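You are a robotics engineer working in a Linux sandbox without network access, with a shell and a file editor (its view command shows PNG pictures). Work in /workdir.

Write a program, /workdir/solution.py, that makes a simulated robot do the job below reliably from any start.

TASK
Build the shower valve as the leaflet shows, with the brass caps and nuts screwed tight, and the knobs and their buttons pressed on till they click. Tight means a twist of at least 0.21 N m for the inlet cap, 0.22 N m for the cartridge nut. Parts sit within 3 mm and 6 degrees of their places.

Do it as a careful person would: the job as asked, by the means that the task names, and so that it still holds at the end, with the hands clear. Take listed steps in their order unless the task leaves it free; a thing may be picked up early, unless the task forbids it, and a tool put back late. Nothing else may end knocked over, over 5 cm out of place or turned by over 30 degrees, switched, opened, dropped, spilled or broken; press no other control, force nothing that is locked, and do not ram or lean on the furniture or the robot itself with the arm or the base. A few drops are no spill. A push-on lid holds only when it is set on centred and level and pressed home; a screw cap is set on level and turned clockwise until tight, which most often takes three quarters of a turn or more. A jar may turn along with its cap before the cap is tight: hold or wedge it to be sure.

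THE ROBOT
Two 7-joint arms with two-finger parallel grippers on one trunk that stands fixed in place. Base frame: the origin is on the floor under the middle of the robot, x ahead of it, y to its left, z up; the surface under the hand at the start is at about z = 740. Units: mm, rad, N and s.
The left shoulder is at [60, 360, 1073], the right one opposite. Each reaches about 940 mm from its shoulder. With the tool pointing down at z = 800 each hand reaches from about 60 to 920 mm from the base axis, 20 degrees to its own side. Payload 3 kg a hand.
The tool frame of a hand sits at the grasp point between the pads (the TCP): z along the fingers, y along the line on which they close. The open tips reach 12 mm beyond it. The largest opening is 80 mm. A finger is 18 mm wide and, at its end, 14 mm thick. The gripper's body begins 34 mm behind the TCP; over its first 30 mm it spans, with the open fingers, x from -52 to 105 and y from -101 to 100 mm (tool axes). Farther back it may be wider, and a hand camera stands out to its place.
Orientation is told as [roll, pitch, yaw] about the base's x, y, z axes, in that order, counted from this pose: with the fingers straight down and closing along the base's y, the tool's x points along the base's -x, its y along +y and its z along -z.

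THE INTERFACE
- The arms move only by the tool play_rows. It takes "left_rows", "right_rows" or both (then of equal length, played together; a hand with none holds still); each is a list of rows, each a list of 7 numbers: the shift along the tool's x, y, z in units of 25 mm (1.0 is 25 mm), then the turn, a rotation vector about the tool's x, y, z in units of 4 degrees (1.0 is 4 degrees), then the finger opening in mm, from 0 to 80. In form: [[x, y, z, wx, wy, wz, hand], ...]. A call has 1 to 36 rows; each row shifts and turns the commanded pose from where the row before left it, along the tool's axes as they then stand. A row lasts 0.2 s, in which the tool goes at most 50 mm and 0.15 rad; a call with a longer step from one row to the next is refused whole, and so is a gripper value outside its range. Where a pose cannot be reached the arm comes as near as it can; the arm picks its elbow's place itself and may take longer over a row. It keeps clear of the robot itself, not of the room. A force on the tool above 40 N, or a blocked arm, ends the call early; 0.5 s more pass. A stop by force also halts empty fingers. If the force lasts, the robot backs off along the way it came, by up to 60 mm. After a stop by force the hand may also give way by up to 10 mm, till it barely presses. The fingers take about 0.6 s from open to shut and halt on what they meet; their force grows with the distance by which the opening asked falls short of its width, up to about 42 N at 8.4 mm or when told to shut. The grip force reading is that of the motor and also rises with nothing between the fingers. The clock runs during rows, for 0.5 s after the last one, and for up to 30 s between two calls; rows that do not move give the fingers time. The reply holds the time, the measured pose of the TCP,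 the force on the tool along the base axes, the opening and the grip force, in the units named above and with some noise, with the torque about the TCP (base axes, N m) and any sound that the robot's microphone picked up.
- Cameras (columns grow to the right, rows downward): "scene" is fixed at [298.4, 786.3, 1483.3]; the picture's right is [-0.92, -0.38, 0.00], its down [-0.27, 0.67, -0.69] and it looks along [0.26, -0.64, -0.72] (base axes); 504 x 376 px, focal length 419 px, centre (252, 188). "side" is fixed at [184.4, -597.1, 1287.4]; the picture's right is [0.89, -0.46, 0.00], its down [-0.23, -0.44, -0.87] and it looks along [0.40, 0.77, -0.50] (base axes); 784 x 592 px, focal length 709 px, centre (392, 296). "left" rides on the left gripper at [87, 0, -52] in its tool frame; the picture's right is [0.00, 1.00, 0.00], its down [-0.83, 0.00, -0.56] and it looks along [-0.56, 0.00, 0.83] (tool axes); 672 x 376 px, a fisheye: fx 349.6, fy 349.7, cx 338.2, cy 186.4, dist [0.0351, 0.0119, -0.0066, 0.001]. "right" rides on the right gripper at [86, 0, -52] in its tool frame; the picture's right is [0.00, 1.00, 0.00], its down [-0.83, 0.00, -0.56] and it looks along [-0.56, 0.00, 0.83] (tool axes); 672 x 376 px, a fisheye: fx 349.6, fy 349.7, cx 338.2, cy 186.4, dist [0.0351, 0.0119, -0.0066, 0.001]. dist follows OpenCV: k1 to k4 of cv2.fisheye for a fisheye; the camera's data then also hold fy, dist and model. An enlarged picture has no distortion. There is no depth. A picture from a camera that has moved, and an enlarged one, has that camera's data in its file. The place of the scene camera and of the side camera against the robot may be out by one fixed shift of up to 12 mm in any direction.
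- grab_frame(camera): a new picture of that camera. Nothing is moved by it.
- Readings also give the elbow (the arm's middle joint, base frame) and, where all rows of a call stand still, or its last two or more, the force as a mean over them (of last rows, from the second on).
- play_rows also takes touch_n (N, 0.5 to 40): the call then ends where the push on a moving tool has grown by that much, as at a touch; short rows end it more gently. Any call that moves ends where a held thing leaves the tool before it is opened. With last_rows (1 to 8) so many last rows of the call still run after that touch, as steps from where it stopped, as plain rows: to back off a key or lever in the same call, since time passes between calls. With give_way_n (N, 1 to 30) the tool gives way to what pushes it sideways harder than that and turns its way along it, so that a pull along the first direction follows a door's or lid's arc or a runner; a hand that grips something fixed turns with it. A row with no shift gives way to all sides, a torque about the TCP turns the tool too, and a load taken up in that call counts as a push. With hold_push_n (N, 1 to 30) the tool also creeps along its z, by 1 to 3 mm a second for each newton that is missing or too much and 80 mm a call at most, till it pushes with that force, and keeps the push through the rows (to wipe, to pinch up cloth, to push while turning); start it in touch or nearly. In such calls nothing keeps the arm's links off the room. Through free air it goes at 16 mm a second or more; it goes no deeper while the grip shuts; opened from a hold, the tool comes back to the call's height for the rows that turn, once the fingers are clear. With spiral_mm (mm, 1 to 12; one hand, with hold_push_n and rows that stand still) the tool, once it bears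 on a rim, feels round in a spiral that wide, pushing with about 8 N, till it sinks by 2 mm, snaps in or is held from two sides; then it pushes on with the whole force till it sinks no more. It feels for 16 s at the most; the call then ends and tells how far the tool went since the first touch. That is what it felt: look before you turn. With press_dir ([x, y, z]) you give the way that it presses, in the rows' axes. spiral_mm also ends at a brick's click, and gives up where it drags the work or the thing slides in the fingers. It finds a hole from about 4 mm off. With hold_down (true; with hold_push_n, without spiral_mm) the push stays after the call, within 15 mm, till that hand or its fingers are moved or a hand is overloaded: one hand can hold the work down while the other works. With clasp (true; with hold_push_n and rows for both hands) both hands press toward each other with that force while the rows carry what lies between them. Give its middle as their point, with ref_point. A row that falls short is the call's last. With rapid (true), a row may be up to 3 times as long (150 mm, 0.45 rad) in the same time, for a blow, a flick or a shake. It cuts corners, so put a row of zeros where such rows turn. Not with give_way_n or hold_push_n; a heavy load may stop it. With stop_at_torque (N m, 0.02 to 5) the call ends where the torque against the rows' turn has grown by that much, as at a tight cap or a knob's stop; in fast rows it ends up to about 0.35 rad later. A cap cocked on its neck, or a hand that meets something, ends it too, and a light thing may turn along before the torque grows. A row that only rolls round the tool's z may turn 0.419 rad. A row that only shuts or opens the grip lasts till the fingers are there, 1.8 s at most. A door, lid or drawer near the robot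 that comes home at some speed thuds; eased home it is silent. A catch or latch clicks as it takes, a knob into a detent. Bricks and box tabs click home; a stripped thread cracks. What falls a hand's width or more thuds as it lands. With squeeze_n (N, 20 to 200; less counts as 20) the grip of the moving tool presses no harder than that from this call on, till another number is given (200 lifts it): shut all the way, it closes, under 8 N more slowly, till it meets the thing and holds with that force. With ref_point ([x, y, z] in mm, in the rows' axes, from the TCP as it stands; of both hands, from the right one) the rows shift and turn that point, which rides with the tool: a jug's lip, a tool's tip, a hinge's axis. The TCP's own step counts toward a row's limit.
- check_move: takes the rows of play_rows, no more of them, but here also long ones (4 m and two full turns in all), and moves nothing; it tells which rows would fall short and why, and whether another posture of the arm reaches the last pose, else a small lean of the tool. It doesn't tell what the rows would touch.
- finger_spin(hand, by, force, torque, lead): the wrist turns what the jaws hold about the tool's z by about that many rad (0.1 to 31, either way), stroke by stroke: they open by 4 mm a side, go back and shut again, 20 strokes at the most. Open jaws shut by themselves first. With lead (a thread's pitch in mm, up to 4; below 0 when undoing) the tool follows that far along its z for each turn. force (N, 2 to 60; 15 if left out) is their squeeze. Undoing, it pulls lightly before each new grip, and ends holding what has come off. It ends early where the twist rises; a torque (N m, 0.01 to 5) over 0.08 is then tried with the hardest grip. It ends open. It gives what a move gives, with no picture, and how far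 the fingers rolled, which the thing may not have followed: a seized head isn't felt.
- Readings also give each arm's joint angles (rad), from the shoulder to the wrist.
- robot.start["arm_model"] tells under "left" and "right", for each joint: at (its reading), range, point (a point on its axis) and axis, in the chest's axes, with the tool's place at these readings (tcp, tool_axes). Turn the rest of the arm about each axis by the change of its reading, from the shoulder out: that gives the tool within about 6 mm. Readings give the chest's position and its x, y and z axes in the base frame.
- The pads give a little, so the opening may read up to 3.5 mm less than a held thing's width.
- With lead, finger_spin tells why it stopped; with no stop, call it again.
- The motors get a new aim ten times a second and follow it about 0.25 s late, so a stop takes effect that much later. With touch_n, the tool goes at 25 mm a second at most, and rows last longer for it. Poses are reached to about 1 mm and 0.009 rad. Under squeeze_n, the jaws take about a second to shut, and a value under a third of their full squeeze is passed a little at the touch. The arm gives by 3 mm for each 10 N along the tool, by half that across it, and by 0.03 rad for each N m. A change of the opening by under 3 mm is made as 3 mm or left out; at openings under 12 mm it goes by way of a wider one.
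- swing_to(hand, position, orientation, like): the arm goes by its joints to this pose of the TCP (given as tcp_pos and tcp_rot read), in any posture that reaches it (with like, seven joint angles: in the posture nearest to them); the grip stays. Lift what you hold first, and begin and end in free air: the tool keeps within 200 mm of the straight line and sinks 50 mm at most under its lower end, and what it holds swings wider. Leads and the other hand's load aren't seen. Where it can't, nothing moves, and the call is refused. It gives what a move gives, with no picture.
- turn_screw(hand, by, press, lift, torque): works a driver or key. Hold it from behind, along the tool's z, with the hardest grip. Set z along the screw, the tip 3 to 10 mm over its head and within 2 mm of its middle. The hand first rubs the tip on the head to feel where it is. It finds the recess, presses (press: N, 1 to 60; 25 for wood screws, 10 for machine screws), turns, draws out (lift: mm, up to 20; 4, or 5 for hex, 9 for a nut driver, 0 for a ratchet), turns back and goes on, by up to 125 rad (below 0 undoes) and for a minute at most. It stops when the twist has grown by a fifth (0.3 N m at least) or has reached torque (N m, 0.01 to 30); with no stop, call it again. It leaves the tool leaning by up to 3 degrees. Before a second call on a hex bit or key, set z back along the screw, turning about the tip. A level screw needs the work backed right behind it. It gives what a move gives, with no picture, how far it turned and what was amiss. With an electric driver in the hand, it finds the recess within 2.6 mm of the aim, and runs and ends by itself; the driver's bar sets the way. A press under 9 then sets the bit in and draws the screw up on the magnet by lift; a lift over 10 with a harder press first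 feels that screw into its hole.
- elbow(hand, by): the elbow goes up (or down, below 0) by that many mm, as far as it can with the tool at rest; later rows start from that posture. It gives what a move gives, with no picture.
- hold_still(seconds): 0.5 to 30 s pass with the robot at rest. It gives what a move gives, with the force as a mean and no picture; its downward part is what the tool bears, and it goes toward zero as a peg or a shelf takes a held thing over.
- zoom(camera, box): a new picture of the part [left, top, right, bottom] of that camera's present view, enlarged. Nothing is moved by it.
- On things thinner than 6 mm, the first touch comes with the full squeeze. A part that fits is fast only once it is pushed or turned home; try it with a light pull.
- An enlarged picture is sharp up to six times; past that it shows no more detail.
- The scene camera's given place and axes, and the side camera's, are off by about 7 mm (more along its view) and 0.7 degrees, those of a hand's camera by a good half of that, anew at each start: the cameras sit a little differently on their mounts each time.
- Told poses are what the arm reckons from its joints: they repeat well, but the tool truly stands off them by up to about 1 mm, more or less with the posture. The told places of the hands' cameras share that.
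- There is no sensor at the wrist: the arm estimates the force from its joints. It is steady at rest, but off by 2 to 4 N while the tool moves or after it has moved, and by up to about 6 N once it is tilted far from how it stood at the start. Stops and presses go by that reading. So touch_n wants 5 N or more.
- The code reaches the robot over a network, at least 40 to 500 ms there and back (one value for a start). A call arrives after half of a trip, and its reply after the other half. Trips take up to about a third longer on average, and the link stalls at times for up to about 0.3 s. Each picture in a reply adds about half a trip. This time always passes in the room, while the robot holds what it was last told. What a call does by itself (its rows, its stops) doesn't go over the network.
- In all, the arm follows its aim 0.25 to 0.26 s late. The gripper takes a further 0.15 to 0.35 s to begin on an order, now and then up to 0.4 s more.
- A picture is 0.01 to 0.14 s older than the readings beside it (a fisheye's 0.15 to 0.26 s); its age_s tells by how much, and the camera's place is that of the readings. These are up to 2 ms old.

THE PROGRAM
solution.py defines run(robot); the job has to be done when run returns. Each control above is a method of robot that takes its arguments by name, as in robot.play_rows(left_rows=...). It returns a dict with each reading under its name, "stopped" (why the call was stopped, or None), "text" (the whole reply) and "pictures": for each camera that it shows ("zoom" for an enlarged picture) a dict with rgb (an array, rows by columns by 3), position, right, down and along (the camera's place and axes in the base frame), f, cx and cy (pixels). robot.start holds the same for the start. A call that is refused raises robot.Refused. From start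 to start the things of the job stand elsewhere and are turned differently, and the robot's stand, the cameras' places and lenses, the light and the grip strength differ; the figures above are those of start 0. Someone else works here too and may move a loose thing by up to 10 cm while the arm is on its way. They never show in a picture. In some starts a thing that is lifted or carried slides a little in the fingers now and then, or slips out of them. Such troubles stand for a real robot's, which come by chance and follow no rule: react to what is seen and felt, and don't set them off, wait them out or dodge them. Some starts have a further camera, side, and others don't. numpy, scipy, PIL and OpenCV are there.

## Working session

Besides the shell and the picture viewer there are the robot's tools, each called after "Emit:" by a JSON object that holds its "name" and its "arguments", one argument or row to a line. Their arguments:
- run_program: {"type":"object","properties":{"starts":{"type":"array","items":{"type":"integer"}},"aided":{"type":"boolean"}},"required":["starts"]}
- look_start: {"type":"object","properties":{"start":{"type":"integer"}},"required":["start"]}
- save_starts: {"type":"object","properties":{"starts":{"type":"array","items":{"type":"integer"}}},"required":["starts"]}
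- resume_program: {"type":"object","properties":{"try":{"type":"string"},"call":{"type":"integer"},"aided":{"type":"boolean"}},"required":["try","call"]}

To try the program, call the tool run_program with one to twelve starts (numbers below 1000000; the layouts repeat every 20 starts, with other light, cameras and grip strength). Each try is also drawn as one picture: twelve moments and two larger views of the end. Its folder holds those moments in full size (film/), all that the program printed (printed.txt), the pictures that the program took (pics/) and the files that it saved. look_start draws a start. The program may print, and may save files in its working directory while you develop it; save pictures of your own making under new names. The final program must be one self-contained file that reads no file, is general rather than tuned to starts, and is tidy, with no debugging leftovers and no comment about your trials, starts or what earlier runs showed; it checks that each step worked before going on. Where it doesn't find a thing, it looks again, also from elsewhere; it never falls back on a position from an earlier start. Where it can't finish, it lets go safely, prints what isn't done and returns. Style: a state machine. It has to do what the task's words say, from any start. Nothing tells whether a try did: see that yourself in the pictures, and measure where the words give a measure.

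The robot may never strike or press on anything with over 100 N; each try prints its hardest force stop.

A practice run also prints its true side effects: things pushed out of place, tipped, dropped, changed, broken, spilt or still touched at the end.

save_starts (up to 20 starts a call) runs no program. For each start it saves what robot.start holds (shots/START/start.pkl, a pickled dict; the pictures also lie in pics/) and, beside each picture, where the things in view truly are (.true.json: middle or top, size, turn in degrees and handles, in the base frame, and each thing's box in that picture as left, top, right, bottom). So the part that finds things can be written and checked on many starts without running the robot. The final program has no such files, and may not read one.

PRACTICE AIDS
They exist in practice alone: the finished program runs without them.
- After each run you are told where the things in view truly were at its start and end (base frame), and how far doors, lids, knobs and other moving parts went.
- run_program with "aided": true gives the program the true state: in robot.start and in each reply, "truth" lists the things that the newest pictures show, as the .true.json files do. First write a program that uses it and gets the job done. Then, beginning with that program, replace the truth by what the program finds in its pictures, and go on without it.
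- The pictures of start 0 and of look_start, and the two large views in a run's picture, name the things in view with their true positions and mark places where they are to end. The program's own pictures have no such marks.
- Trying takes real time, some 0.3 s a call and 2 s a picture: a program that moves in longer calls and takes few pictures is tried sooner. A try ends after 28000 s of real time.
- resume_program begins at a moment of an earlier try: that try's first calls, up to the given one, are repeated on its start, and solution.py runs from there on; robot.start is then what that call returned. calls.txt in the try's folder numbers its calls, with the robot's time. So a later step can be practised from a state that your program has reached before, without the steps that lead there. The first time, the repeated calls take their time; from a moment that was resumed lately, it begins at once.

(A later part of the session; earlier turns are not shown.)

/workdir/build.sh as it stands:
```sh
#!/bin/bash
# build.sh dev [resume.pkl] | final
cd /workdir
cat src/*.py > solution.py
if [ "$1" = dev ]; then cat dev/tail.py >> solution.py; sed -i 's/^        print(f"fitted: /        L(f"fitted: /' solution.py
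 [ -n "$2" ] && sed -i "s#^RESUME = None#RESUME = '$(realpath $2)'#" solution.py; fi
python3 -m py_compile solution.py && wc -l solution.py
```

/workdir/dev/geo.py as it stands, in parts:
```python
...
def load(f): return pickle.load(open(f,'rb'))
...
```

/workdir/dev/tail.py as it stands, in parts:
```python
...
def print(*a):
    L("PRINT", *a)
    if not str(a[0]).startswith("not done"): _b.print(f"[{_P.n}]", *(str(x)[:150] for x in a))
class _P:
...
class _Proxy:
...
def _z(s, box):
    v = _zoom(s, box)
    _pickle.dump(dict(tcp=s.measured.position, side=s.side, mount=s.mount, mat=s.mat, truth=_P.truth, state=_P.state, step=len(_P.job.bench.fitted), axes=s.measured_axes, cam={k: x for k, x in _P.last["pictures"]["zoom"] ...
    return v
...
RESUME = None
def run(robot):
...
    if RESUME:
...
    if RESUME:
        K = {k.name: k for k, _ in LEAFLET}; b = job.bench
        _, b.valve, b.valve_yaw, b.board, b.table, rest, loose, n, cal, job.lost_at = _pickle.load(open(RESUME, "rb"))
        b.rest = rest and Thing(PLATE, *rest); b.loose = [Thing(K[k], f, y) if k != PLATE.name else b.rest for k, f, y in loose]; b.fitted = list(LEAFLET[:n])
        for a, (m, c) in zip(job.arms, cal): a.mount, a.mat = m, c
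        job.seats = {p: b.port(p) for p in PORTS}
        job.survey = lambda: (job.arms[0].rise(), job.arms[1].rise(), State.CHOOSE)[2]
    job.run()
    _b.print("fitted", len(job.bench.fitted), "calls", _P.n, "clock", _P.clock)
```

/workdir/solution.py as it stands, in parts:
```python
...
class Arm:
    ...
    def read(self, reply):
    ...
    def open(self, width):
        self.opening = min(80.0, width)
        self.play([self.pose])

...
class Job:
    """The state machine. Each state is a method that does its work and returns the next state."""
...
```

```bash
cd /workdir && python3 - <<'E'
s=open('dev/tail.py').read()
if '_lens' not in s:
    s=s.replace('''    job = _P.job = Job(_Proxy(robot))
''','''    px = _Proxy(robot)
    if RESUME:
        _lens = _pickle.load(open(RESUME.rsplit("/", 1)[0] + "/lens.pkl", "rb"))
        px.start = dict(robot.start, pictures=_lens)
    _pickle.dump({h: {k: v for k, v in px.start["pictures"][h].items() if k != "rgb"} for h in ("left", "right")}, open("lens.pkl", "wb"))
    job = _P.job = Job(px)
''')
    open('dev/tail.py','w').write(s)
import pickle
for n in (1,2):
    st=pickle.load(open(f'shots/{n}/start.pkl','rb'))
    pickle.dump({h:{k:v for k,v in st['pictures'][h].items() if k!='rgb'} for h in('left','right')},open(f'runs/025_start{n}/lens.pkl','wb'))
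E
./build.sh dev runs/025_start1/s0588.pkl; tail -18 solution.py
```

```text
1277 solution.py
    if _s is not State.DONE: _state(_s.name.lower())
RESUME = '/workdir/runs/025_start1/s0588.pkl'
def run(robot):
    px = _Proxy(robot)
    if RESUME:
        _lens = _pickle.load(open(RESUME.rsplit("/", 1)[0] + "/lens.pkl", "rb"))
        px.start = dict(robot.start, pictures=_lens)
    _pickle.dump({h: {k: v for k, v in px.start["pictures"][h].items() if k != "rgb"} for h in ("left", "right")}, open("lens.pkl", "wb"))
    job = _P.job = Job(px)
    if RESUME:
        K = {k.name: k for k, _ in LEAFLET}; b = job.bench
        _, b.valve, b.valve_yaw, b.board, b.table, rest, loose, n, cal, job.lost_at = _pickle.load(open(RESUME, "rb"))
        b.rest = rest and Thing(PLATE, *rest); b.loose = [Thing(K[k], f, y) if k != PLATE.name else b.rest for k, f, y in loose]; b.fitted = list(LEAFLET[:n])
        for a, (m, c) in zip(job.arms, cal): a.mount, a.mat = m, c
        job.seats = {p: b.port(p) for p in PORTS}
        job.survey = lambda: (job.arms[0].rise(), job.arms[1].rise(), State.CHOOSE)[2]
    job.run()
    _b.print("fitted", len(job.bench.fitted), "calls", _P.n, "clock", _P.clock)
```

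Emit:
{"name": "resume_program", "arguments": {
  "try": "025_start1",
  "call": 588,
  "aided": true
}}

```text
start 1: the program ran to its end; ended at 1295 s after 279 calls; force stops 0; side effects: none; picture: runs/027_start1/film.png
truly, at the start (base frame, mm): check valve middle [552.0, 359.0, 750.0], turned -109.0 degrees; gauze strainer middle [419.0, 411.0, 747.0], turned 30.0 degrees; check valve middle [417.0, -254.0, 750.0], turned 114.0 degrees; gauze strainer middle [582.0, -144.0, 747.0], turned -61.0 degrees; thermostat cartridge middle [634.0, -177.0, 772.0], turned 103.0 degrees; chrome sleeve middle [427.0, 205.0, 760.0], turned 53.0 degrees; flow cartridge middle [624.0, 37.0, 772.0], turned 92.0 degrees; chrome sleeve middle [469.0, -358.0, 760.0], turned -172.0 degrees; trim plate middle [615.0, 200.0, 754.0], turned -90.0 degrees; stop ring middle [346.0, -245.0, 745.0], turned -19.0 degrees; inlet cap middle [358.0, 130.0, 753.0], turned 93.0 degrees; inlet cap middle [355.0, -57.0, 753.0], turned -169.0 degrees; cartridge nut middle [340.0, 0.0, 748.0], turned 6.0 degrees; black knob middle [526.0, 163.0, 753.0], turned -6.0 degrees; red knob button middle [347.0, -322.0, 748.0], turned -130.0 degrees; cartridge nut middle [578.0, -212.0, 748.0], turned -107.0 degrees
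truly, at the end (base frame, mm): thermostat cartridge middle [480.0, 36.0, 804.0], turned 107.0 degrees; chrome sleeve middle [480.0, 37.0, 800.0], turned 53.0 degrees; flow cartridge middle [481.0, -36.0, 804.0], turned 99.0 degrees; chrome sleeve middle [480.0, -36.0, 800.0], turned -172.0 degrees; trim plate middle [481.0, 1.0, 813.0], turned -90.0 degrees; stop ring middle [480.0, 36.0, 825.0], turned -21.0 degrees; inlet cap middle [480.0, 98.0, 796.0], turned 116.0 degrees; inlet cap middle [480.0, -98.0, 796.0], turned -168.0 degrees; black knob middle [480.0, 36.0, 834.0], turned -141.0 degrees; red knob button middle [347.0, -322.0, 748.0], turned -130.0 degrees; chrome knob middle [480.0, -36.0, 834.0], turned 134.0 degrees; blue knob button middle [494.0, 233.0, 748.0], turned 107.0 degrees
[115] PICK: the fingers did not find the red knob button
[133] PICK: the fingers did not find the red knob button
[151] PICK: the fingers did not find the red knob button
[169] PICK: the fingers did not find the red knob button
[187] PICK: the fingers did not find the red knob button
[205] PICK: the fingers did not find the red knob button
[223] PICK: the fingers did not find the red knob button
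[241] PICK: the fingers did not find the red knob button
[259] PICK: the fingers did not find the red knob button
[277] PICK: the fingers did not find the red knob button
fitted 16 calls 279 clock 1294.8
```

```bash
cd /workdir && sed 's/array(//g; s/  */ /g' runs/027_start1/log.txt | cut -c1-230 | grep -v zoom | head -150
```

```text
 1 t=908.2 play_ l n=1 {} p=[329.6, 479.2, 1050.5] r=[-0.002, -0.001, 0.004] F=[-0.7, 0.2, 1.4] Tz=0.04 w=0.0 g=21.1 q7=-0.431 
 2 t=909.0 swing l n=0 {'position': [329.6, 479.2, 1050.5], 'orientation': [0.0, -0.0010000020000020537, 0.003997999997666667]} p=[329.6, 479.2, 1050.5] r=[-0.002, -0.001, 0.004] F=[-0.7, 0.3, 1.4] Tz=0.03 w=0.0 g=20.7 q7=-0.431 
 3 t=909.8 play_ r n=1 {} p=[480.4, -36.7, 915.2] r=[-0.002, 0.0, 1.569] F=[0.8, -1.2, -0.4] Tz=-0.14 w=16.0 g=0.0 q7=-0.935 
 4 t=910.6 swing r n=0 {'position': [480.4, -36.7, 915.2], 'orientation': [0.0, 0.0, 1.569]} p=[480.4, -36.7, 915.2] r=[-0.002, 0.0, 1.569] F=[0.7, -1.3, -0.4] Tz=-0.15 w=16.0 g=0.1 q7=-0.935 
CHOOSE 12 call 4
 6 t=914.2 play_ r n=15 {} p=[329.5, -480.1, 1049.9] r=[-0.002, -0.002, -0.004] F=[1.7, -0.4, 0.2] Tz=0.01 w=16.0 g=0.1 q7=-0.162 
 trim plate left [615. 200. 752.] yaw -1.57 pitch 0.00 gap 20 cpu 0.0
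PICK 12 call 6
 7 t=918.8 play_ l n=17 {} p=[615.6, 208.3, 900.7] r=[0.0, -0.003, -1.571] F=[-0.6, 0.4, 1.6] Tz=0.07 w=71.8 g=0.1 q7=-1.229 
 match [0.24 0.28 0. ] 0.7300613496932515
 pinpoint trim plate ([615.23, 200.26, 752. ]), np.float64(-0.0005828595048733914)) truth-found ([-0.23, -0.26, -0.5 ]), 0, -90.0, [752.0, 757.0])
 9 t=920.2 play_ l n=3 {} p=[615.2, 200.0, 829.1] r=[0.001, -0.005, -1.571] F=[0.3, 0.5, 1.6] Tz=0.05 w=71.8 g=0.1 q7=-1.173 
 10 t=924.4 play_ l n=18 {'touch_n': 7.0} p=[615.1, 199.8, 758.8] r=[0.0, -0.005, -1.571] F=[0.8, 1.6, 1.2] Tz=0.13 w=71.8 g=0.0 q7=-1.138 
 11 t=926.0 play_ l n=1 {'squeeze_n': 200} p=[615.1, 199.9, 758.6] r=[0.0, -0.003, -1.569] F=[0.3, 2.1, 1.8] Tz=0.09 w=57.7 g=26.9 q7=-1.138 
 held trim plate [ 0.09 -0.29] truth-exp ([-0.1 , 0.11, 0.1 ]), 0, -90.0, [752.0, 757.0])
 13 t=927.2 play_ l n=2 {} p=[615.5, 200.5, 778.5] r=[0.0, -0.003, -1.571] F=[-0.3, 0.6, -0.8] Tz=-0.01 w=57.7 g=27.0 q7=-1.147 
ALIGN 12 call 13
 14 t=930.6 play_ l n=14 {} p=[480.4, -41.3, 953.8] r=[0.0, -0.003, -1.571] F=[0.3, 1.2, 0.0] Tz=0.07 w=57.7 g=27.1 q7=-0.709 
 held trim plate [ 0.04 -0.16] truth-exp ([-0.4 , 0.31, -0.1 ]), 0, -90.0, [947.0, 952.0])
INSERT 12 call 15
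 16 t=932.5 play_ l n=6 {} p=[480.2, 0.1, 846.6] r=[0.0, -0.003, -1.571] F=[-0.1, 0.7, -0.5] Tz=0.09 w=57.7 g=27.3 q7=-0.688 
 17 t=936.8 play_ l n=17 {'touch_n': 7.0} p=[480.2, 0.3, 817.8] r=[0.0, -0.005, -1.571] F=[1.3, 0.2, 2.0] Tz=0.14 w=57.7 g=26.9 q7=-0.66 row 17 (left hand): TOUCH 
CHECK 12 call 17
 18 t=937.9 play_ l n=1 {} p=[480.2, 0.4, 817.8] r=[0.0, -0.005, -1.571] F=[1.1, 0.4, 2.0] Tz=0.13 w=67.7 g=0.1 q7=-0.66 
 19 t=938.9 play_ l n=2 {} p=[480.9, 0.6, 839.2] r=[0.0, -0.005, -1.569] F=[-0.5, 0.5, 0.7] Tz=0.06 w=67.7 g=0.1 q7=-0.679 
 20 t=939.7 play_ l n=1 {} p=[480.8, 0.3, 839.1] r=[0.0, -0.005, -1.571] F=[-0.6, 0.4, 0.9] Tz=0.05 w=67.7 g=0.1 q7=-0.681 
 21 t=941.1 play_ l n=1 {} p=[480.8, 0.3, 839.1] r=[0.0, -0.005, -1.571] F=[-0.6, 0.4, 0.9] Tz=0.06 w=0.0 g=20.0 q7=-0.681 
 22 t=943.3 play_ l n=10 {'touch_n': 7.0} p=[480.1, -0.3, 829.5] r=[0.0, -0.003, -1.571] F=[-1.5, 1.3, 2.7] Tz=0.01 w=0.0 g=20.4 q7=-0.668 row 8 (left hand): TOUCH 
 23 t=944.8 play_ l n=7 {'touch_n': 12} p=[480.3, -0.4, 828.2] r=[0.0, -0.003, -1.571] F=[-1.7, 1.3, 1.6] Tz=0.09 w=0.0 g=20.0 q7=-0.667 row 5 (left hand): TOUCH 
 24 t=946.2 play_ l n=4 {} p=[479.7, 0.2, 914.2] r=[0.0, -0.003, -1.571] F=[-0.4, 0.2, 0.8] Tz=0.01 w=0.0 g=20.1 q7=-0.754 
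 25 t=946.9 swing l n=0 {'position': [480.09294938894647, -0.045517519024080855, 915.0], 'orientation': [0.0, 0.0, -1.5700051465604967]} p=[479.5, 0.3, 914.9] r=[0.0, -0.005, -1.571] F=[0.1, 1.0, 1.6] Tz=-0.1 w=0.0 g=20.2 q7=-0.75
fitted: trim plate on MIDDLE
CHOOSE 13 call 25
 stop ring left [ 346.8 -245. 740. ] yaw -1.57 pitch 0.00 gap 33 cpu 0.6
PICK 13 call 26
 27 t=951.0 play_ l n=12 {} p=[346.8, -286.9, 892.5] r=[-0.002, 0.0, -1.571] F=[-1.2, 0.1, 1.6] Tz=0.09 w=40.0 g=0.0 q7=-0.225 
 match [-0.18 0.17 0. ] 0.9722222222222222
 pinpoint stop ring ([ 346.62, -244.83, 740. ]), 0.0) truth-found ([-0.62, -0.17, 0.25]), 0, -19.0, [740.0, 749.0])
 29 t=952.4 play_ l n=3 {} p=[346.2, -244.9, 824.2] r=[-0.002, 0.0, -1.569] F=[-0.6, 0.0, 2.4] Tz=0.23 w=40.0 g=0.0 q7=-0.209 
 30 t=956.5 play_ l n=18 {'touch_n': 7.0} p=[346.0, -244.8, 754.0] r=[-0.002, 0.0, -1.571] F=[0.2, 0.8, 2.7] Tz=0.19 w=40.0 g=0.0 q7=-0.185 
 31 t=957.7 play_ l n=1 {'squeeze_n': 200} p=[346.1, -244.8, 754.1] r=[-0.002, 0.0, -1.571] F=[0.2, 0.7, 2.7] Tz=0.18 w=23.7 g=26.7 q7=-0.185 
 held stop ring [-0.01 0.15] truth-exp ([-0.08, -0.2 , 0.35]), 0, -20.0, [740.0, 750.0])
 33 t=958.9 play_ l n=2 {} p=[345.9, -244.9, 774.4] r=[-0.002, 0.0, -1.571] F=[1.1, 0.1, 0.5] Tz=0.01 w=23.7 g=27.0 q7=-0.192 
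ALIGN 13 call 33
 34 t=962.4 play_ l n=14 {} p=[479.9, -5.5, 962.2] r=[-0.002, 0.002, -1.571] F=[0.7, 0.8, 0.0] Tz=0.13 w=23.7 g=27.2 q7=-0.784 
 held stop ring [0.02 0.09] truth-exp ([0.12, 0.48, 0.25]), 0, -21.0, [948.0, 958.0])
 match [-0.35 0.2 0. ] 0.9479166666666666
INSERT 13 call 36
 37 t=964.5 play_ l n=6 {} p=[479.6, 36.6, 853.9] r=[-0.002, 0.0, -1.571] F=[0.0, 0.9, 0.9] Tz=0.14 w=23.7 g=27.2 q7=-0.759 
 38 t=967.8 play_ l n=12 {'touch_n': 7.0} p=[479.9, 36.1, 834.0] r=[-0.002, 0.0, -1.571] F=[-0.5, 1.0, 1.0] Tz=0.05 w=23.7 g=27.2 q7=-0.735 row 12 (left hand): TOUCH 
CHECK 13 call 38
 39 t=969.3 play_ l n=1 {} p=[479.9, 36.1, 834.0] r=[-0.002, 0.0, -1.571] F=[-0.5, 1.2, 0.7] Tz=0.05 w=34.6 g=0.0 q7=-0.735 
 40 t=970.3 play_ l n=2 {} p=[479.8, 36.3, 854.0] r=[-0.002, 0.0, -1.571] F=[-0.6, 0.7, 0.7] Tz=0.02 w=34.6 g=0.1 q7=-0.757 
 41 t=971.1 play_ l n=1 {} p=[479.6, 36.1, 853.9] r=[-0.002, 0.0, -1.571] F=[-0.7, 0.8, 0.9] Tz=0.01 w=34.6 g=0.1 q7=-0.757 
 42 t=972.2 play_ l n=1 {} p=[479.6, 36.2, 853.9] r=[-0.002, 0.0, -1.571] F=[-0.6, 0.7, 1.0] Tz=0.02 w=13.7 g=0.2 q7=-0.757 
 43 t=974.6 play_ l n=10 {'touch_n': 7.0} p=[480.0, 35.8, 841.5] r=[-0.002, 0.0, -1.571] F=[-0.2, 0.1, 2.0] Tz=0.2 w=13.7 g=0.0 q7=-0.742 row 9 (left hand): TOUCH 
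 44 t=975.8 play_ l n=3 {} p=[479.3, 37.0, 914.7] r=[-0.002, 0.0, -1.571] F=[1.4, 0.6, 1.0] Tz=0.01 w=13.7 g=0.1 q7=-0.827 
 45 t=976.6 swing l n=0 {'position': [479.712016117541, 36.15060764866361, 915.0], 'orientation': [0.0, 0.0, -1.5700051465604967]} p=[479.3, 36.8, 914.6] r=[-0.002, 0.0, -1.571] F=[1.3, 0.6, 1.2] Tz=0.01 w=13.7 g=0.0 q7=-0.827 
fitted: stop ring on TEMP
CHOOSE 14 call 45
 black knob left [525.6 162.8 740. ] yaw 1.05 pitch 0.52 gap 10 cpu 0.5
PICK 14 call 46
 47 t=983.2 play_ l n=25 {} p=[546.1, 198.7, 909.2] r=[-0.002, -0.003, 1.047] F=[-0.2, 0.0, 1.1] Tz=0.17 w=55.4 g=0.0 q7=1.384 
 match [0.61 0.33 0. ] 0.9722222222222222
 pinpoint black knob ([526.21, 163.13, 740. ]), 0.0) truth-found ([-0.21, -0.13, 0. ]), 0, -6.0, [740.0, 766.0])
 49 t=985.3 play_ l n=6 {} p=[528.4, 165.9, 831.3] r=[0.0, 0.522, 1.051] F=[1.3, 0.4, 2.0] Tz=0.09 w=55.4 g=0.0 q7=0.782 
 50 t=989.5 play_ l n=18 {'touch_n': 7.0} p=[527.2, 165.8, 761.1] r=[0.0, 0.52, 1.051] F=[1.4, -0.2, 3.5] Tz=0.09 w=55.4 g=0.1 q7=0.696 
 51 t=991.2 play_ l n=1 {'squeeze_n': 200} p=[527.2, 165.8, 761.2] r=[0.0, 0.52, 1.051] F=[1.4, -0.1, 3.3] Tz=0.09 w=41.2 g=26.9 q7=0.696 
 held black knob [-0.01 0.72] truth-exp ([0.58, 0.31, 0.05]), 0, -6.0, [740.0, 766.0])
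 53 t=992.3 play_ l n=2 {} p=[527.5, 166.3, 780.6] r=[0.0, 0.52, 1.051] F=[0.6, 1.9, 1.6] Tz=0.08 w=41.2 g=27.2 q7=0.721 
SET_ASIDE 14 call 53
 55 t=997.2 play_ l n=21 {} p=[527.9, 301.0, 787.3] r=[-0.001, 0.52, -0.786] F=[-2.2, -1.6, -0.1] Tz=0.05 w=41.2 g=26.9 q7=-0.269 
 56 t=1001.0 play_ l n=17 {'touch_n': 7.0} p=[528.5, 300.7, 760.9] r=[-0.003, 0.52, -0.786] F=[-2.7, -1.1, 1.4] Tz=0.09 w=41.2 g=27.2 q7=-0.25 row 16 (left hand): TOUCH 
 57 t=1001.9 play_ l n=1 {} p=[528.5, 300.7, 760.9] r=[-0.003, 0.52, -0.786] F=[-2.7, -1.1, 1.3] Tz=0.07 w=55.2 g=0.0 q7=-0.25 
 58 t=1003.9 play_ l n=7 {} p=[528.5, 300.3, 914.2] r=[-0.003, 0.518, -0.786] F=[-2.0, -1.3, -0.2] Tz=-0.03 w=55.2 g=0.0 q7=-0.37 
 59 t=1004.7 swing l n=0 {'position': [528.5297006673247, 301.47029933267527, 915.0], 'orientation': [-5.551115123125783e-17, 0.52, -0.7853981633974483]} p=[528.5, 301.6, 915.3] r=[-0.003, 0.52, -0.785] F=[-1.5, -1.3, 0.0] Tz=0.03
CHOOSE 14 call 59
 black knob left [526. 304. 740.] yaw -1.05 pitch 0.00 gap 18 cpu 0.4
PICK 14 call 60
 61 t=1007.6 play_ l n=9 {} p=[546.7, 268.3, 908.6] r=[0.0, 0.004, -1.049] F=[-0.8, 0.6, 1.7] Tz=0.11 w=55.2 g=0.0 q7=-0.831 
 match [ 0.47 -0.67 0. ] 0.9791666666666666
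 pinpoint black knob ([526.47, 303.33, 740. ]), 0.0) truth-found ([-0.47, -0.33, 0. ]), 0, -111.0, [740.0, 766.0])
 63 t=1009.0 play_ l n=3 {} p=[525.8, 303.6, 832.7] r=[0.0, 0.004, -1.049] F=[0.0, 1.9, 1.6] Tz=0.1 w=55.2 g=0.1 q7=-0.855 
 64 t=1013.1 play_ l n=18 {'touch_n': 7.0} p=[526.3, 302.5, 762.4] r=[-0.002, 0.004, -1.049] F=[-0.6, 0.7, 0.9] Tz=0.22 w=55.2 g=0.0 q7=-0.798 
 65 t=1014.6 play_ l n=1 {'squeeze_n': 200} p=[526.6, 302.8, 762.5] r=[0.0, -0.002, -1.049] F=[-0.7, 1.1, 1.6] Tz=0.05 w=41.1 g=26.7 q7=-0.803 
 held black knob [0.04 0.29] truth-exp ([ 0.39, 0.22, -0.3 ]), 0, -111.0, [740.0, 766.0])
 67 t=1015.7 play_ l n=2 {} p=[526.3, 303.6, 781.8] r=[0.0, -0.002, -1.049] F=[0.9, 1.3, 0.6] Tz=0.04 w=41.1 g=27.0 q7=-0.815 
ALIGN 14 call 67
 68 t=1019.1 play_ l n=14 {} p=[480.5, -5.6, 964.1] r=[0.004, 0.002, -1.566] F=[-0.1, 1.0, 2.7] Tz=0.08 w=41.1 g=27.4 q7=-0.768 
 held black knob [0.09 0.24] truth-exp ([-0.54, -0.42, 0.1 ]), 0, -141.0, [942.0, 968.0])
 match [0.17 0.79 0. ] 0.9791666666666666
INSERT 14 call 70
 71 t=1021.2 play_ l n=6 {} p=[480.3, 36.8, 862.2] r=[0.004, 0.002, -1.566] F=[0.5, 1.3, 1.3] Tz=-0.03 w=41.1 g=27.3 q7=-0.744 
 72 t=1024.2 play_ l n=11 {'touch_n': 7.0} p=[480.2, 36.2, 844.0] r=[0.004, 0.002, -1.567] F=[0.7, 1.1, 1.3] Tz=0.07 w=41.1 g=27.4 q7=-0.719 row 11 (left hand): TOUCH 
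PRESS 14 call 72
 73 t=1026.3 play_ l n=8 {'hold_push_n': 14} p=[480.4, 36.3, 843.8] r=[0.005, 0.0, -1.567] F=[-2.8, 1.6, 14.5] Tz=0.08 w=41.1 g=27.4 q7=-0.721 
 74 t=1028.5 play_ l n=8 {'hold_push_n': 24} p=[480.0, 36.3, 842.7] r=[0.005, -0.002, -1.567] F=[-5.2, 2.1, 21.8] Tz=0.05 w=41.1 g=27.0 q7=-0.719 ['heard: snap']
 75 t=1030.7 play_ l n=8 {'hold_push_n': 30} p=[480.0, 36.3, 842.3] r=[0.005, -0.002, -1.569] F=[-7.4, 4.0, 29.0] Tz=0.04 w=41.1 g=26.8 q7=-0.719 
CHECK 14 call 75
 76 t=1031.5 play_ l n=1 {} p=[480.0, 36.3, 842.3] r=[0.003, -0.002, -1.567] F=[-1.9, -1.0, 9.1] Tz=0.01 w=41.1 g=26.9 q7=-0.719 
 77 t=1033.1 play_ l n=1 {} p=[480.0, 36.3, 842.3] r=[0.003, 0.0, -1.567] F=[0.9, 0.8, 0.8] Tz=0.05 w=51.1 g=0.1 q7=-0.717 
 78 t=1034.0 play_ l n=2 {} p=[479.5, 37.8, 867.2] r=[0.003, 0.0, -1.567] F=[-1.3, 0.3, 0.7] Tz=0.07 w=51.1 g=0.2 q7=-0.754 
 79 t=1034.8 play_ l n=1 {} p=[480.1, 37.2, 867.3] r=[0.003, 0.0, -1.567] F=[-1.5, -0.3, 1.6] Tz=0.03 w=51.1 g=0.0 q7=-0.752 
 80 t=1036.4 play_ l n=1 {} p=[480.3, 37.0, 867.8] r=[0.003, 0.0, -1.567] F=[-1.3, 0.7, 0.7] Tz=0.02 w=0.0 g=18.8 q7=-0.754 
 81 t=1038.3 play_ l n=10 {'touch_n': 7.0} p=[480.2, 37.2, 858.8] r=[0.003, 0.0, -1.567] F=[-0.8, 0.7, 1.8] Tz=0.16 w=0.0 g=19.0 q7=-0.742 row 7 (left hand): TOUCH 
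 82 t=1039.5 play_ l n=3 {} p=[479.6, 37.6, 914.4] r=[0.003, 0.0, -1.567] F=[1.1, 1.1, 0.1] Tz=0.04 w=0.0 g=19.3 q7=-0.813 
 83 t=1040.3 swing l n=0 {'position': [480.23305268148414, 36.74128268649959, 915.0], 'orientation': [0.0, 0.0, -1.5700051465604967]} p=[479.7, 37.4, 914.4] r=[0.003, 0.0, -1.567] F=[0.9, 1.0, 0.2] Tz=0.04 w=0.0 g=19.0 q7=-0.812 
fitted: black knob on TEMP
CHOOSE 15 call 83
 chrome knob left [622.8 -21.47 740. ] yaw -0.79 pitch 0.00 gap 19 cpu 0.6
PICK 15 call 84
 85 t=1044.1 play_ l n=11 {} p=[651.8, -50.9, 908.6] r=[-0.004, -0.001, -0.787] F=[0.4, 1.0, 2.1] Tz=0.11 w=55.4 g=0.1 q7=-0.08 
 match [0.5 0.42 0. ] 0.9722222222222222
 pinpoint chrome knob ([623.3 , -21.04, 740. ]), 0.0) truth-found ([-0.3 , 0.04, 0. ]), 0, 179.0, [740.0, 766.0])
 87 t=1045.5 play_ l n=3 {} p=[623.4, -20.7, 832.8] r=[-0.004, -0.001, -0.787] F=[1.2, 0.8, 1.8] Tz=0.14 w=55.4 g=0.0 q7=-0.068 
 88 t=1049.6 play_ l n=18 {'touch_n': 7.0} p=[622.6, -21.2, 762.1] r=[-0.004, -0.001, -0.787] F=[-1.2, 1.9, 2.4] Tz=0.13 w=55.4 g=0.0 q7=-0.054 
 89 t=1051.3 play_ l n=1 {'squeeze_n': 200} p=[622.7, -20.8, 762.1] r=[-0.004, -0.001, -0.787] F=[-0.9, 1.6, 2.5] Tz=0.13 w=41.1 g=26.9 q7=-0.054 
 held chrome knob [-0.02 0.44] truth-exp ([ 0.32, -0.17, 0.1 ]), 0, 179.0, [740.0, 766.0])
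 91 t=1052.5 play_ l n=2 {} p=[622.6, -20.6, 782.5] r=[-0.004, -0.001, -0.787] F=[1.5, 0.2, 0.9] Tz=0.04 w=41.1 g=26.9 q7=-0.058 
ALIGN 15 call 91
 92 t=1055.6 play_ l n=13 {} p=[479.8, -77.4, 964.0] r=[0.002, -0.002, -1.571] F=[0.1, 1.4, 1.2] Tz=0.12 w=41.1 g=26.7 q7=-0.639 
 held chrome knob [0.04 0.44] truth-exp ([ 0.18, -0.58, 0.2 ]), 0, 134.0, [942.0, 968.0])
 match [0.2 0.29 0. ] 0.9166666666666666
INSERT 15 call 94
 95 t=1057.7 play_ l n=6 {} p=[479.9, -36.0, 862.1] r=[0.002, -0.002, -1.573] F=[1.6, 0.3, 1.4] Tz=-0.05 w=41.1 g=27.1 q7=-0.625 
 96 t=1060.5 play_ l n=11 {'touch_n': 7.0} p=[480.2, -35.9, 844.0] r=[0.0, -0.002, -1.571] F=[0.3, 0.8, 2.4] Tz=0.12 w=41.1 g=26.7 q7=-0.609 row 11 (left hand): TOUCH 
PRESS 15 call 96
 97 t=1062.7 play_ l n=8 {'hold_push_n': 14} p=[480.3, -36.2, 843.8] r=[0.0, -0.002, -1.573] F=[-2.9, 3.5, 13.5] Tz=0.1 w=41.1 g=26.6 q7=-0.609 
 98 t=1064.9 play_ l n=8 {'hold_push_n': 24} p=[479.9, -35.8, 842.1] r=[0.002, -0.004, -1.573] F=[-4.6, 6.7, 22.6] Tz=0.11 w=41.1 g=26.5 q7=-0.609 ['heard: snap']
 99 t=1067.0 play_ l n=8 {'hold_push_n': 30} p=[479.9, -35.8, 842.0] r=[0.004, -0.007, -1.573] F=[-4.1, 4.1, 29.8] Tz=0.09 w=41.1 g=26.9 q7=-0.609 
CHECK 15 call 99
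 100 t=1067.8 play_ l n=1 {} p=[479.9, -35.8, 842.0] r=[0.002, -0.007, -1.575] F=[1.1, -1.6, 10.5] Tz=0.13 w=41.1 g=26.9 q7=-0.611 
 101 t=1069.2 play_ l n=1 {} p=[479.9, -35.8, 841.9] r=[0.003, -0.007, -1.573] F=[1.1, 1.0, 2.3] Tz=0.11 w=51.1 g=0.1 q7=-0.609 
 102 t=1070.2 play_ l n=2 {} p=[479.0, -34.0, 867.6] r=[-0.003, 0.0, -1.573] F=[0.5, 1.8, -0.4] Tz=0.09 w=51.1 g=0.0 q7=-0.637 
 103 t=1071.0 play_ l n=1 {} p=[480.1, -36.2, 867.7] r=[-0.003, 0.0, -1.573] F=[0.6, 2.0, -0.1] Tz=0.0 w=51.1 g=0.0 q7=-0.635 
 104 t=1072.3 play_ l n=1 {} p=[480.1, -36.2, 867.7] r=[-0.003, 0.0, -1.573] F=[0.5, 1.9, -0.1] Tz=0.01 w=0.0 g=20.5 q7=-0.635 
 105 t=1074.3 play_ l n=10 {'touch_n': 7.0} p=[479.6, -36.0, 858.9] r=[-0.003, 0.0, -1.573] F=[0.9, 0.1, 2.3] Tz=0.25 w=0.0 g=20.6 q7=-0.627 row 7 (left hand): TOUCH 
 106 t=1075.5 play_ l n=3 {} p=[480.5, -35.8, 914.1] r=[-0.003, 0.0, -1.573] F=[1.1, 1.0, 0.2] Tz=-0.07 w=0.0 g=20.7 q7=-0.677 
 107 t=1076.2 swing l n=0 {'position': [480.3198898330811, -35.75519104429262, 915.0], 'orientation': [0.0, 0.0, -1.5700051465604967]} p=[480.2, -35.9, 915.4] r=[-0.003, 0.0, -1.573] F=[0.0, 1.6, 0.5] Tz=0.1 w=0.0 g=21.1 q7=-0.679
fitted: chrome knob on FLOW
CHOOSE 16 call 107
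 109 t=1080.4 play_ l n=15 {} p=[329.4, 480.2, 1050.4] r=[0.0, -0.002, 0.002] F=[0.4, -0.5, 1.4] Tz=0.08 w=0.0 g=21.0 q7=-0.396 
 red knob button right [ 347.4 -321.6 740. ] yaw 1.57 pitch 0.00 gap 54 cpu 0.5
PICK 16 call 109
 110 t=1084.8 play_ r n=17 {} p=[347.6, -280.6, 895.4] r=[0.002, 0.001, 1.564] F=[2.7, -0.3, -0.5] Tz=0.09 w=38.0 g=0.1 q7=-1.047 
 match [-0.2 -0.27 0. ] 0.96875
 pinpoint red knob button ([ 347.2 , -321.87, 740. ]), 0.0) truth-found ([-0.2 , -0.13, 0.5 ]), 0, -130.0, [740.0, 755.0])
 112 t=1086.2 play_ r n=3 {} p=[347.0, -322.6, 829.1] r=[0.002, 0.0, 1.564] F=[0.0, -1.8, -1.4] Tz=-0.1 w=38.0 g=0.0 q7=-1.04 
 113 t=1088.0 play_ r n=18 {'touch_n': 7.0} p=[347.1, -322.3, 809.4] r=[0.002, 0.001, 1.564] F=[2.4, -1.7, -1.0] Tz=-0.08 w=38.0 g=0.1 q7=-1.159 
 114 t=1089.4 play_ r n=1 {'squeeze_n': 200} p=[347.1, -322.4, 809.4] r=[0.002, 0.002, 1.573] F=[2.7, -2.0, -0.9] Tz=-0.05 w=0.0 g=20.7 q7=-1.166 
```

```bash
cd /workdir && sed 's/array(//g; s/  */ /g' runs/027_start1/log.txt | cut -c1-200 | sed -n '/^ 114 t=/,/^ 134 t=/p'; sed -n '695,704p' runs/027_start1/calls.txt; python3 - <<'E'
import pickle
st=pickle.load(open('shots/1/start.pkl','rb'))
for j in st['arm_model']['right']['joints'] if 'joints' in st['arm_model']['right'] else [st['arm_model']['right']]: print(j)
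E
```

```text
 114 t=1089.4 play_ r n=1 {'squeeze_n': 200} p=[347.1, -322.4, 809.4] r=[0.002, 0.002, 1.573] F=[2.7, -2.0, -0.9] Tz=-0.05 w=0.0 g=20.7 q7=-1.166 
 115 t=1090.6 play_ r n=1 {} p=[347.1, -322.5, 809.3] r=[0.002, 0.002, 1.573] F=[2.7, -1.9, -0.9] Tz=-0.05 w=38.0 g=0.1 q7=-1.166 
PRINT PICK: the fingers did not find the red knob button
RECOVER 16 call 115
 116 t=1092.8 play_ r n=7 {} p=[346.6, -322.6, 965.3] r=[0.0, 0.003, 1.573] F=[2.4, -1.4, -2.4] Tz=-0.01 w=38.0 g=0.1 q7=-0.92 
CHOOSE 16 call 116
SEARCH 16 call 116
 118 t=1097.0 play_ r n=17 {} p=[269.9, -321.2, 1110.0] r=[0.002, 0.0, -0.001] F=[1.8, -2.2, 0.0] Tz=-0.03 w=38.0 g=0.1 q7=0.375 
 119 t=1098.0 swing r n=0 {'position': [270.0, -321.86666564154797, 1060.0], 'orientation': [0.0, 0.0, 0.0]} p=[270.0, -321.5, 1059.5] r=[0.002, 0.0, 0.0] F=[2.4, -0.1, -0.5] Tz=-0.11 w=38.0 g=0.2 q7=
 120 zoom [168, 0, 508, 190] tcp=[ 270. -321.5 1059.5] cmd-meas=[ 0. -0.37 0.5 ]
 122 t=1099.8 play_ r n=5 {} p=[307.2, -321.8, 1060.2] r=[0.002, 0.0, -0.001] F=[2.6, 0.0, -1.4] Tz=-0.13 w=38.0 g=0.0 q7=0.38 
 123 zoom [168, 0, 508, 190] tcp=[ 307.2 -321.8 1060.2] cmd-meas=[-0. -0.07 -0.2 ]
 125 t=1101.7 play_ r n=6 {} p=[397.3, -322.4, 1060.0] r=[0.002, 0.0, -0.001] F=[2.3, -1.9, -1.0] Tz=0.02 w=38.0 g=0.1 q7=0.333 
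 126 zoom [168, 0, 508, 190] tcp=[ 397.3 -322.4 1060. ] cmd-meas=[-0.1 0.53 0. ]
 loose [('blue knob', [494., 233.])), ('red knob ', [ 347., -322.]))] missing [] ([747.25, 54.14]), [0.99, 0.17]), np.float32(244.0))
CHOOSE 16 call 126
 red knob button right [ 346.93 -321.87 740. ] yaw 1.57 pitch 0.00 gap 54 cpu 0.5
PICK 16 call 127
 128 t=1106.5 play_ r n=17 {} p=[346.4, -280.6, 895.4] r=[0.0, 0.0, 1.571] F=[2.8, -2.2, -0.5] Tz=-0.05 w=38.0 g=0.0 q7=-0.888 
 129 zoom [281, 1, 393, 113] tcp=[ 346.4 -280.6 895.4] cmd-meas=[0.53 0.22 0.67]
 match [0.2 0.12 0. ] 0.9583333333333334
 pinpoint red knob button ([ 347.13, -321.75, 740. ]), 0.0) truth-found ([-0.13, -0.25, 0.5 ]), 0, -130.0, [740.0, 755.0])
 130 t=1107.9 play_ r n=3 {} p=[346.7, -322.6, 829.4] r=[0.0, -0.002, 1.569] F=[2.4, -1.3, -0.7] Tz=0.03 w=38.0 g=0.1 q7=-1.054 
 131 t=1109.7 play_ r n=18 {'touch_n': 7.0} p=[347.6, -322.1, 809.2] r=[0.0, -0.002, 1.571] F=[3.5, -1.2, 1.1] Tz=0.05 w=38.0 g=0.1 q7=-1.168 
 132 t=1111.1 play_ r n=1 {'squeeze_n': 200} p=[347.5, -322.3, 809.2] r=[0.0, -0.002, 1.571] F=[3.5, -1.3, 1.1] Tz=0.03 w=0.0 g=21.0 q7=-1.166 
 133 t=1112.2 play_ r n=1 {} p=[347.5, -322.3, 809.2] r=[0.0, -0.002, 1.571] F=[3.5, -1.2, 1.2] Tz=0.04 w=38.0 g=0.0 q7=-1.166 
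PRINT PICK: the fingers did not find the red knob button
RECOVER 16 call 133
 134 t=1114.5 play_ r n=7 {} p=[346.9, -322.2, 965.1] r=[0.002, -0.005, 1.572] F=[1.8, -1.6, -0.9] Tz=-0.17 w=38.0 g=0.1 q7=-0.927 
695 1076.2 s swing_to
696 1076.9 s check_move
697 1080.4 s play_rows
698 1084.8 s play_rows
699 1084.9 s zoom
700 1086.2 s play_rows
701 1088.0 s play_rows
702 1089.4 s play_rows
703 1090.6 s play_rows
704 1092.8 s play_rows
{'at': [0.43005, -0.0384, 0.08884, 2.21447, 0.00419, 0.96552, 0.51662], 'range': [[-2.86234, 2.86234], [-1.72788, 1.72788], [-2.86234, 2.86234], [0.10472, 3.03687], [-2.86234, 2.86234], [-0.57596, 3.12414], [-3.64774, 2.07694]], 'point': [[60.0, -360.0, 0.0], [60.0, -360.0, 0.0], [49.0, -365.1, 315.8], [120.5, -324.2, 318.9], [435.8, -144.7, 168.3], [435.8, -144.7, 168.3], [512.3, -101.3, 61.3]], 'axis': [[0.0, 0.0, 1.0], [-0.4169, 0.9089, 0.0], [-0.0349, -0.016, 0.9993], [-0.4959, 0.8684, -0.0034], [0.715, 0.4061, -0.569], [-0.4939, 0.8695, 0.0], [-0.0001, 0.0, -1.0]], 'slides': [False, False, False, False, False, False, False], 'tcp': [512.3, -101.3, -38.7], 'tool_axes': [[-1.0, 0.0, 0.0001], [0.0, 1.0, 0.0], [-0.0001, 0.0, -1.0]]}
```

View /workdir/runs/027_start1/film.png

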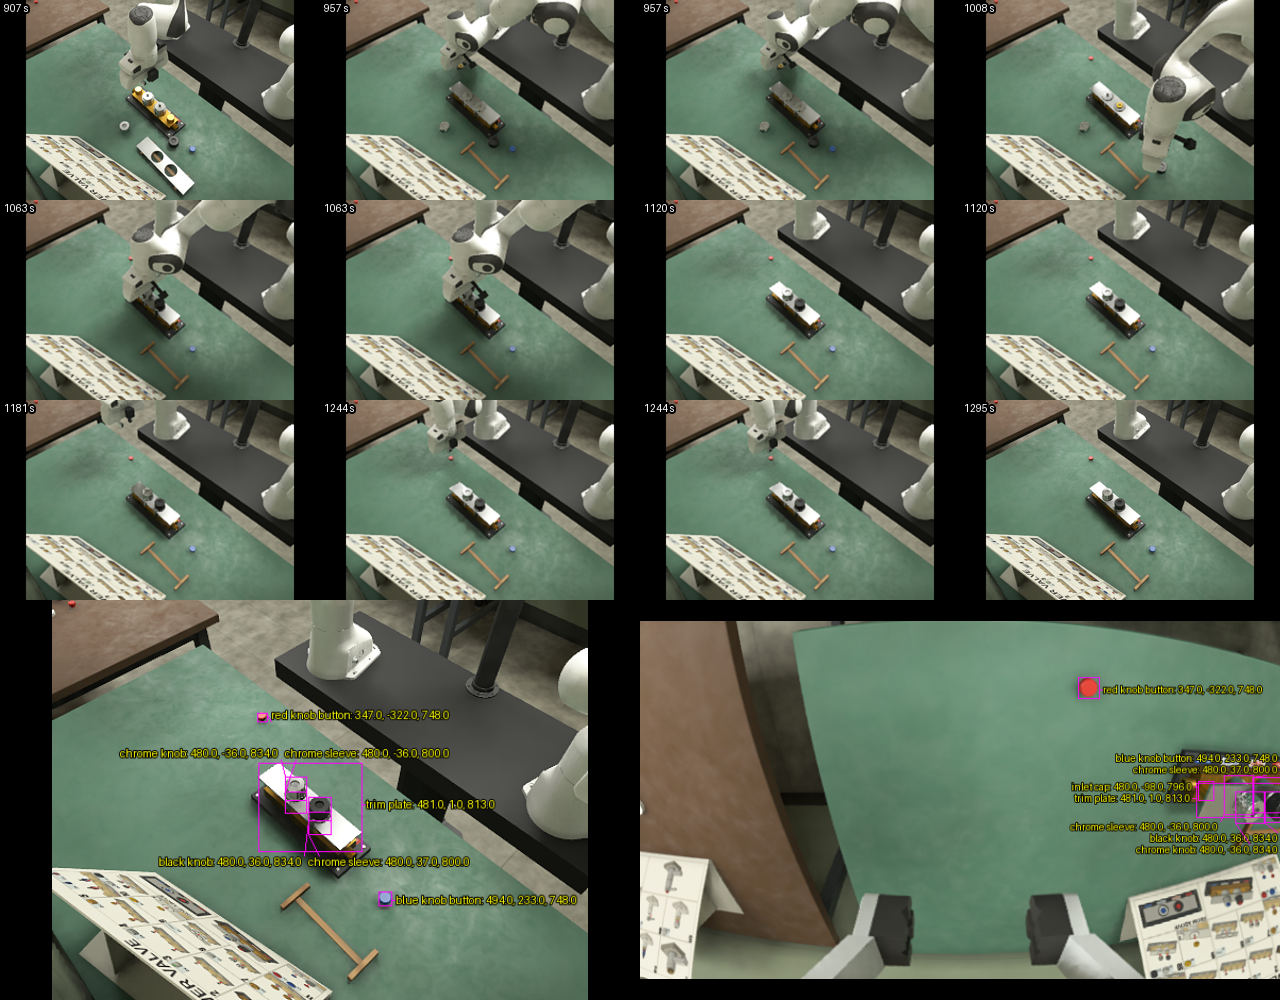

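```bash
cd /workdir && cat src/*.py > solution.py && cat >> solution.py <<'E'

def run(robot):
    def show(r): print("\n".join(l for l in r["text"].split("\n") if not l.startswith(("left", "chest")) and "force" not in l[:20] and "torque" not in l[:20])); print()
    show(robot.check_move(right_rows=[[0, 0, 70/25, 0, 0, 0, 38]]))
    show(robot.check_move(right_rows=[[0, 0, 4/25, 0, 0, 0, 38]] * 18))
    show(robot.play_rows(right_rows=[[0, 0, 4/25, 0, 0, 0, 38]] * 17, touch_n=7))
    show(robot.check_move(right_rows=[[0, 0, 4/25, 0, 0, 0, 38]] * 10))
    show(robot.play_rows(right_rows=[[0, 0, 20/25, 0, 0, 0, 38]] * 2))
E
```

```text
(no output)
```

Emit:
{"name": "resume_program", "arguments": {
  "try": "027_start1",
  "call": 700,
  "aided": true
}}

```text
start 1: the program ran to its end; ended at 1089 s after 5 calls; force stops 0; side effects: none; picture: runs/028_start1/film.png
truly, at the start (base frame, mm): check valve middle [552.0, 359.0, 750.0], turned -109.0 degrees; gauze strainer middle [419.0, 411.0, 747.0], turned 30.0 degrees; check valve middle [417.0, -254.0, 750.0], turned 114.0 degrees; gauze strainer middle [582.0, -144.0, 747.0], turned -61.0 degrees; thermostat cartridge middle [634.0, -177.0, 772.0], turned 103.0 degrees; chrome sleeve middle [427.0, 205.0, 760.0], turned 53.0 degrees; flow cartridge middle [624.0, 37.0, 772.0], turned 92.0 degrees; chrome sleeve middle [469.0, -358.0, 760.0], turned -172.0 degrees; trim plate middle [615.0, 200.0, 754.0], turned -90.0 degrees; stop ring middle [346.0, -245.0, 745.0], turned -19.0 degrees; inlet cap middle [358.0, 130.0, 753.0], turned 93.0 degrees; inlet cap middle [355.0, -57.0, 753.0], turned -169.0 degrees; cartridge nut middle [340.0, 0.0, 748.0], turned 6.0 degrees; black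 knob middle [526.0, 163.0, 753.0], turned -6.0 degrees; red knob button middle [347.0, -322.0, 748.0], turned -130.0 degrees; cartridge nut middle [578.0, -212.0, 748.0], turned -107.0 degrees
truly, at the end (base frame, mm): thermostat cartridge middle [480.0, 36.0, 804.0], turned 107.0 degrees; chrome sleeve middle [480.0, 37.0, 800.0], turned 53.0 degrees; flow cartridge middle [481.0, -36.0, 804.0], turned 99.0 degrees; chrome sleeve middle [480.0, -36.0, 800.0], turned -172.0 degrees; trim plate middle [481.0, 1.0, 813.0], turned -90.0 degrees; stop ring middle [480.0, 36.0, 825.0], turned -21.0 degrees; inlet cap middle [480.0, 98.0, 796.0], turned 116.0 degrees; inlet cap middle [480.0, -98.0, 796.0], turned -168.0 degrees; black knob middle [480.0, 36.0, 834.0], turned -141.0 degrees; red knob button middle [347.0, -322.0, 748.0], turned -130.0 degrees; chrome knob middle [480.0, -36.0, 834.0], turned 134.0 degrees; blue knob button middle [494.0, 233.0, 748.0], turned 107.0 degrees
right hand would fall short: row 1 (row 1: joint 4 at its end (1 is at the shoulder); short by 53.0 mm and 0.0 rad; another posture of the arm reaches the last pose)

right hand would fall short: row 6, 7, 8, 9, 10, 11, 12, 13, 14, 15, 16, 17, 18 (row 6: the arm would meet the robot's body; short by 4.0 mm and 0.0 rad; another posture of the arm reaches the last pose)

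clock: 1088.2
right_tcp_pos: [347.2, -322.6, 808.8]
right_tcp_rot: [0.002, 0.002, 1.564]
right_grip_width: 38.0
right_joint angles: [1.616, -0.045, -1.613, 3.032, -0.394, 0.119, -1.166]
right_elbow: [142.9, -374.0, 1389.0]
right hand out of reach, approached as far as the arm can: row 6 (row 6: the arm would meet the robot's body; short by 4.0 mm and 0.0 rad)
right joints allow a turn about the tool's z of: [3.142, 0.0]

right hand would fall short: row 1, 2, 3, 4, 5, 6, 7, 8, 9, 10 (row 1: the arm would meet the robot's body; short by 4.0 mm and 0.0 rad; another posture of the arm reaches the last pose)

clock: 1089.0
right_tcp_pos: [347.1, -322.3, 808.9]
right_tcp_rot: [0.002, 0.002, 1.564]
right_grip_width: 38.0
right_joint angles: [1.611, -0.045, -1.607, 3.032, -0.4, 0.12, -1.161]
right_elbow: [142.9, -374.0, 1389.0]
right hand out of reach, approached as far as the arm can: row 1 (row 1: joint 4 at its end (1 is at the shoulder); short by 20.0 mm and 0.0 rad)
right joints allow a turn about the tool's z of: [3.142, 0.0]
```

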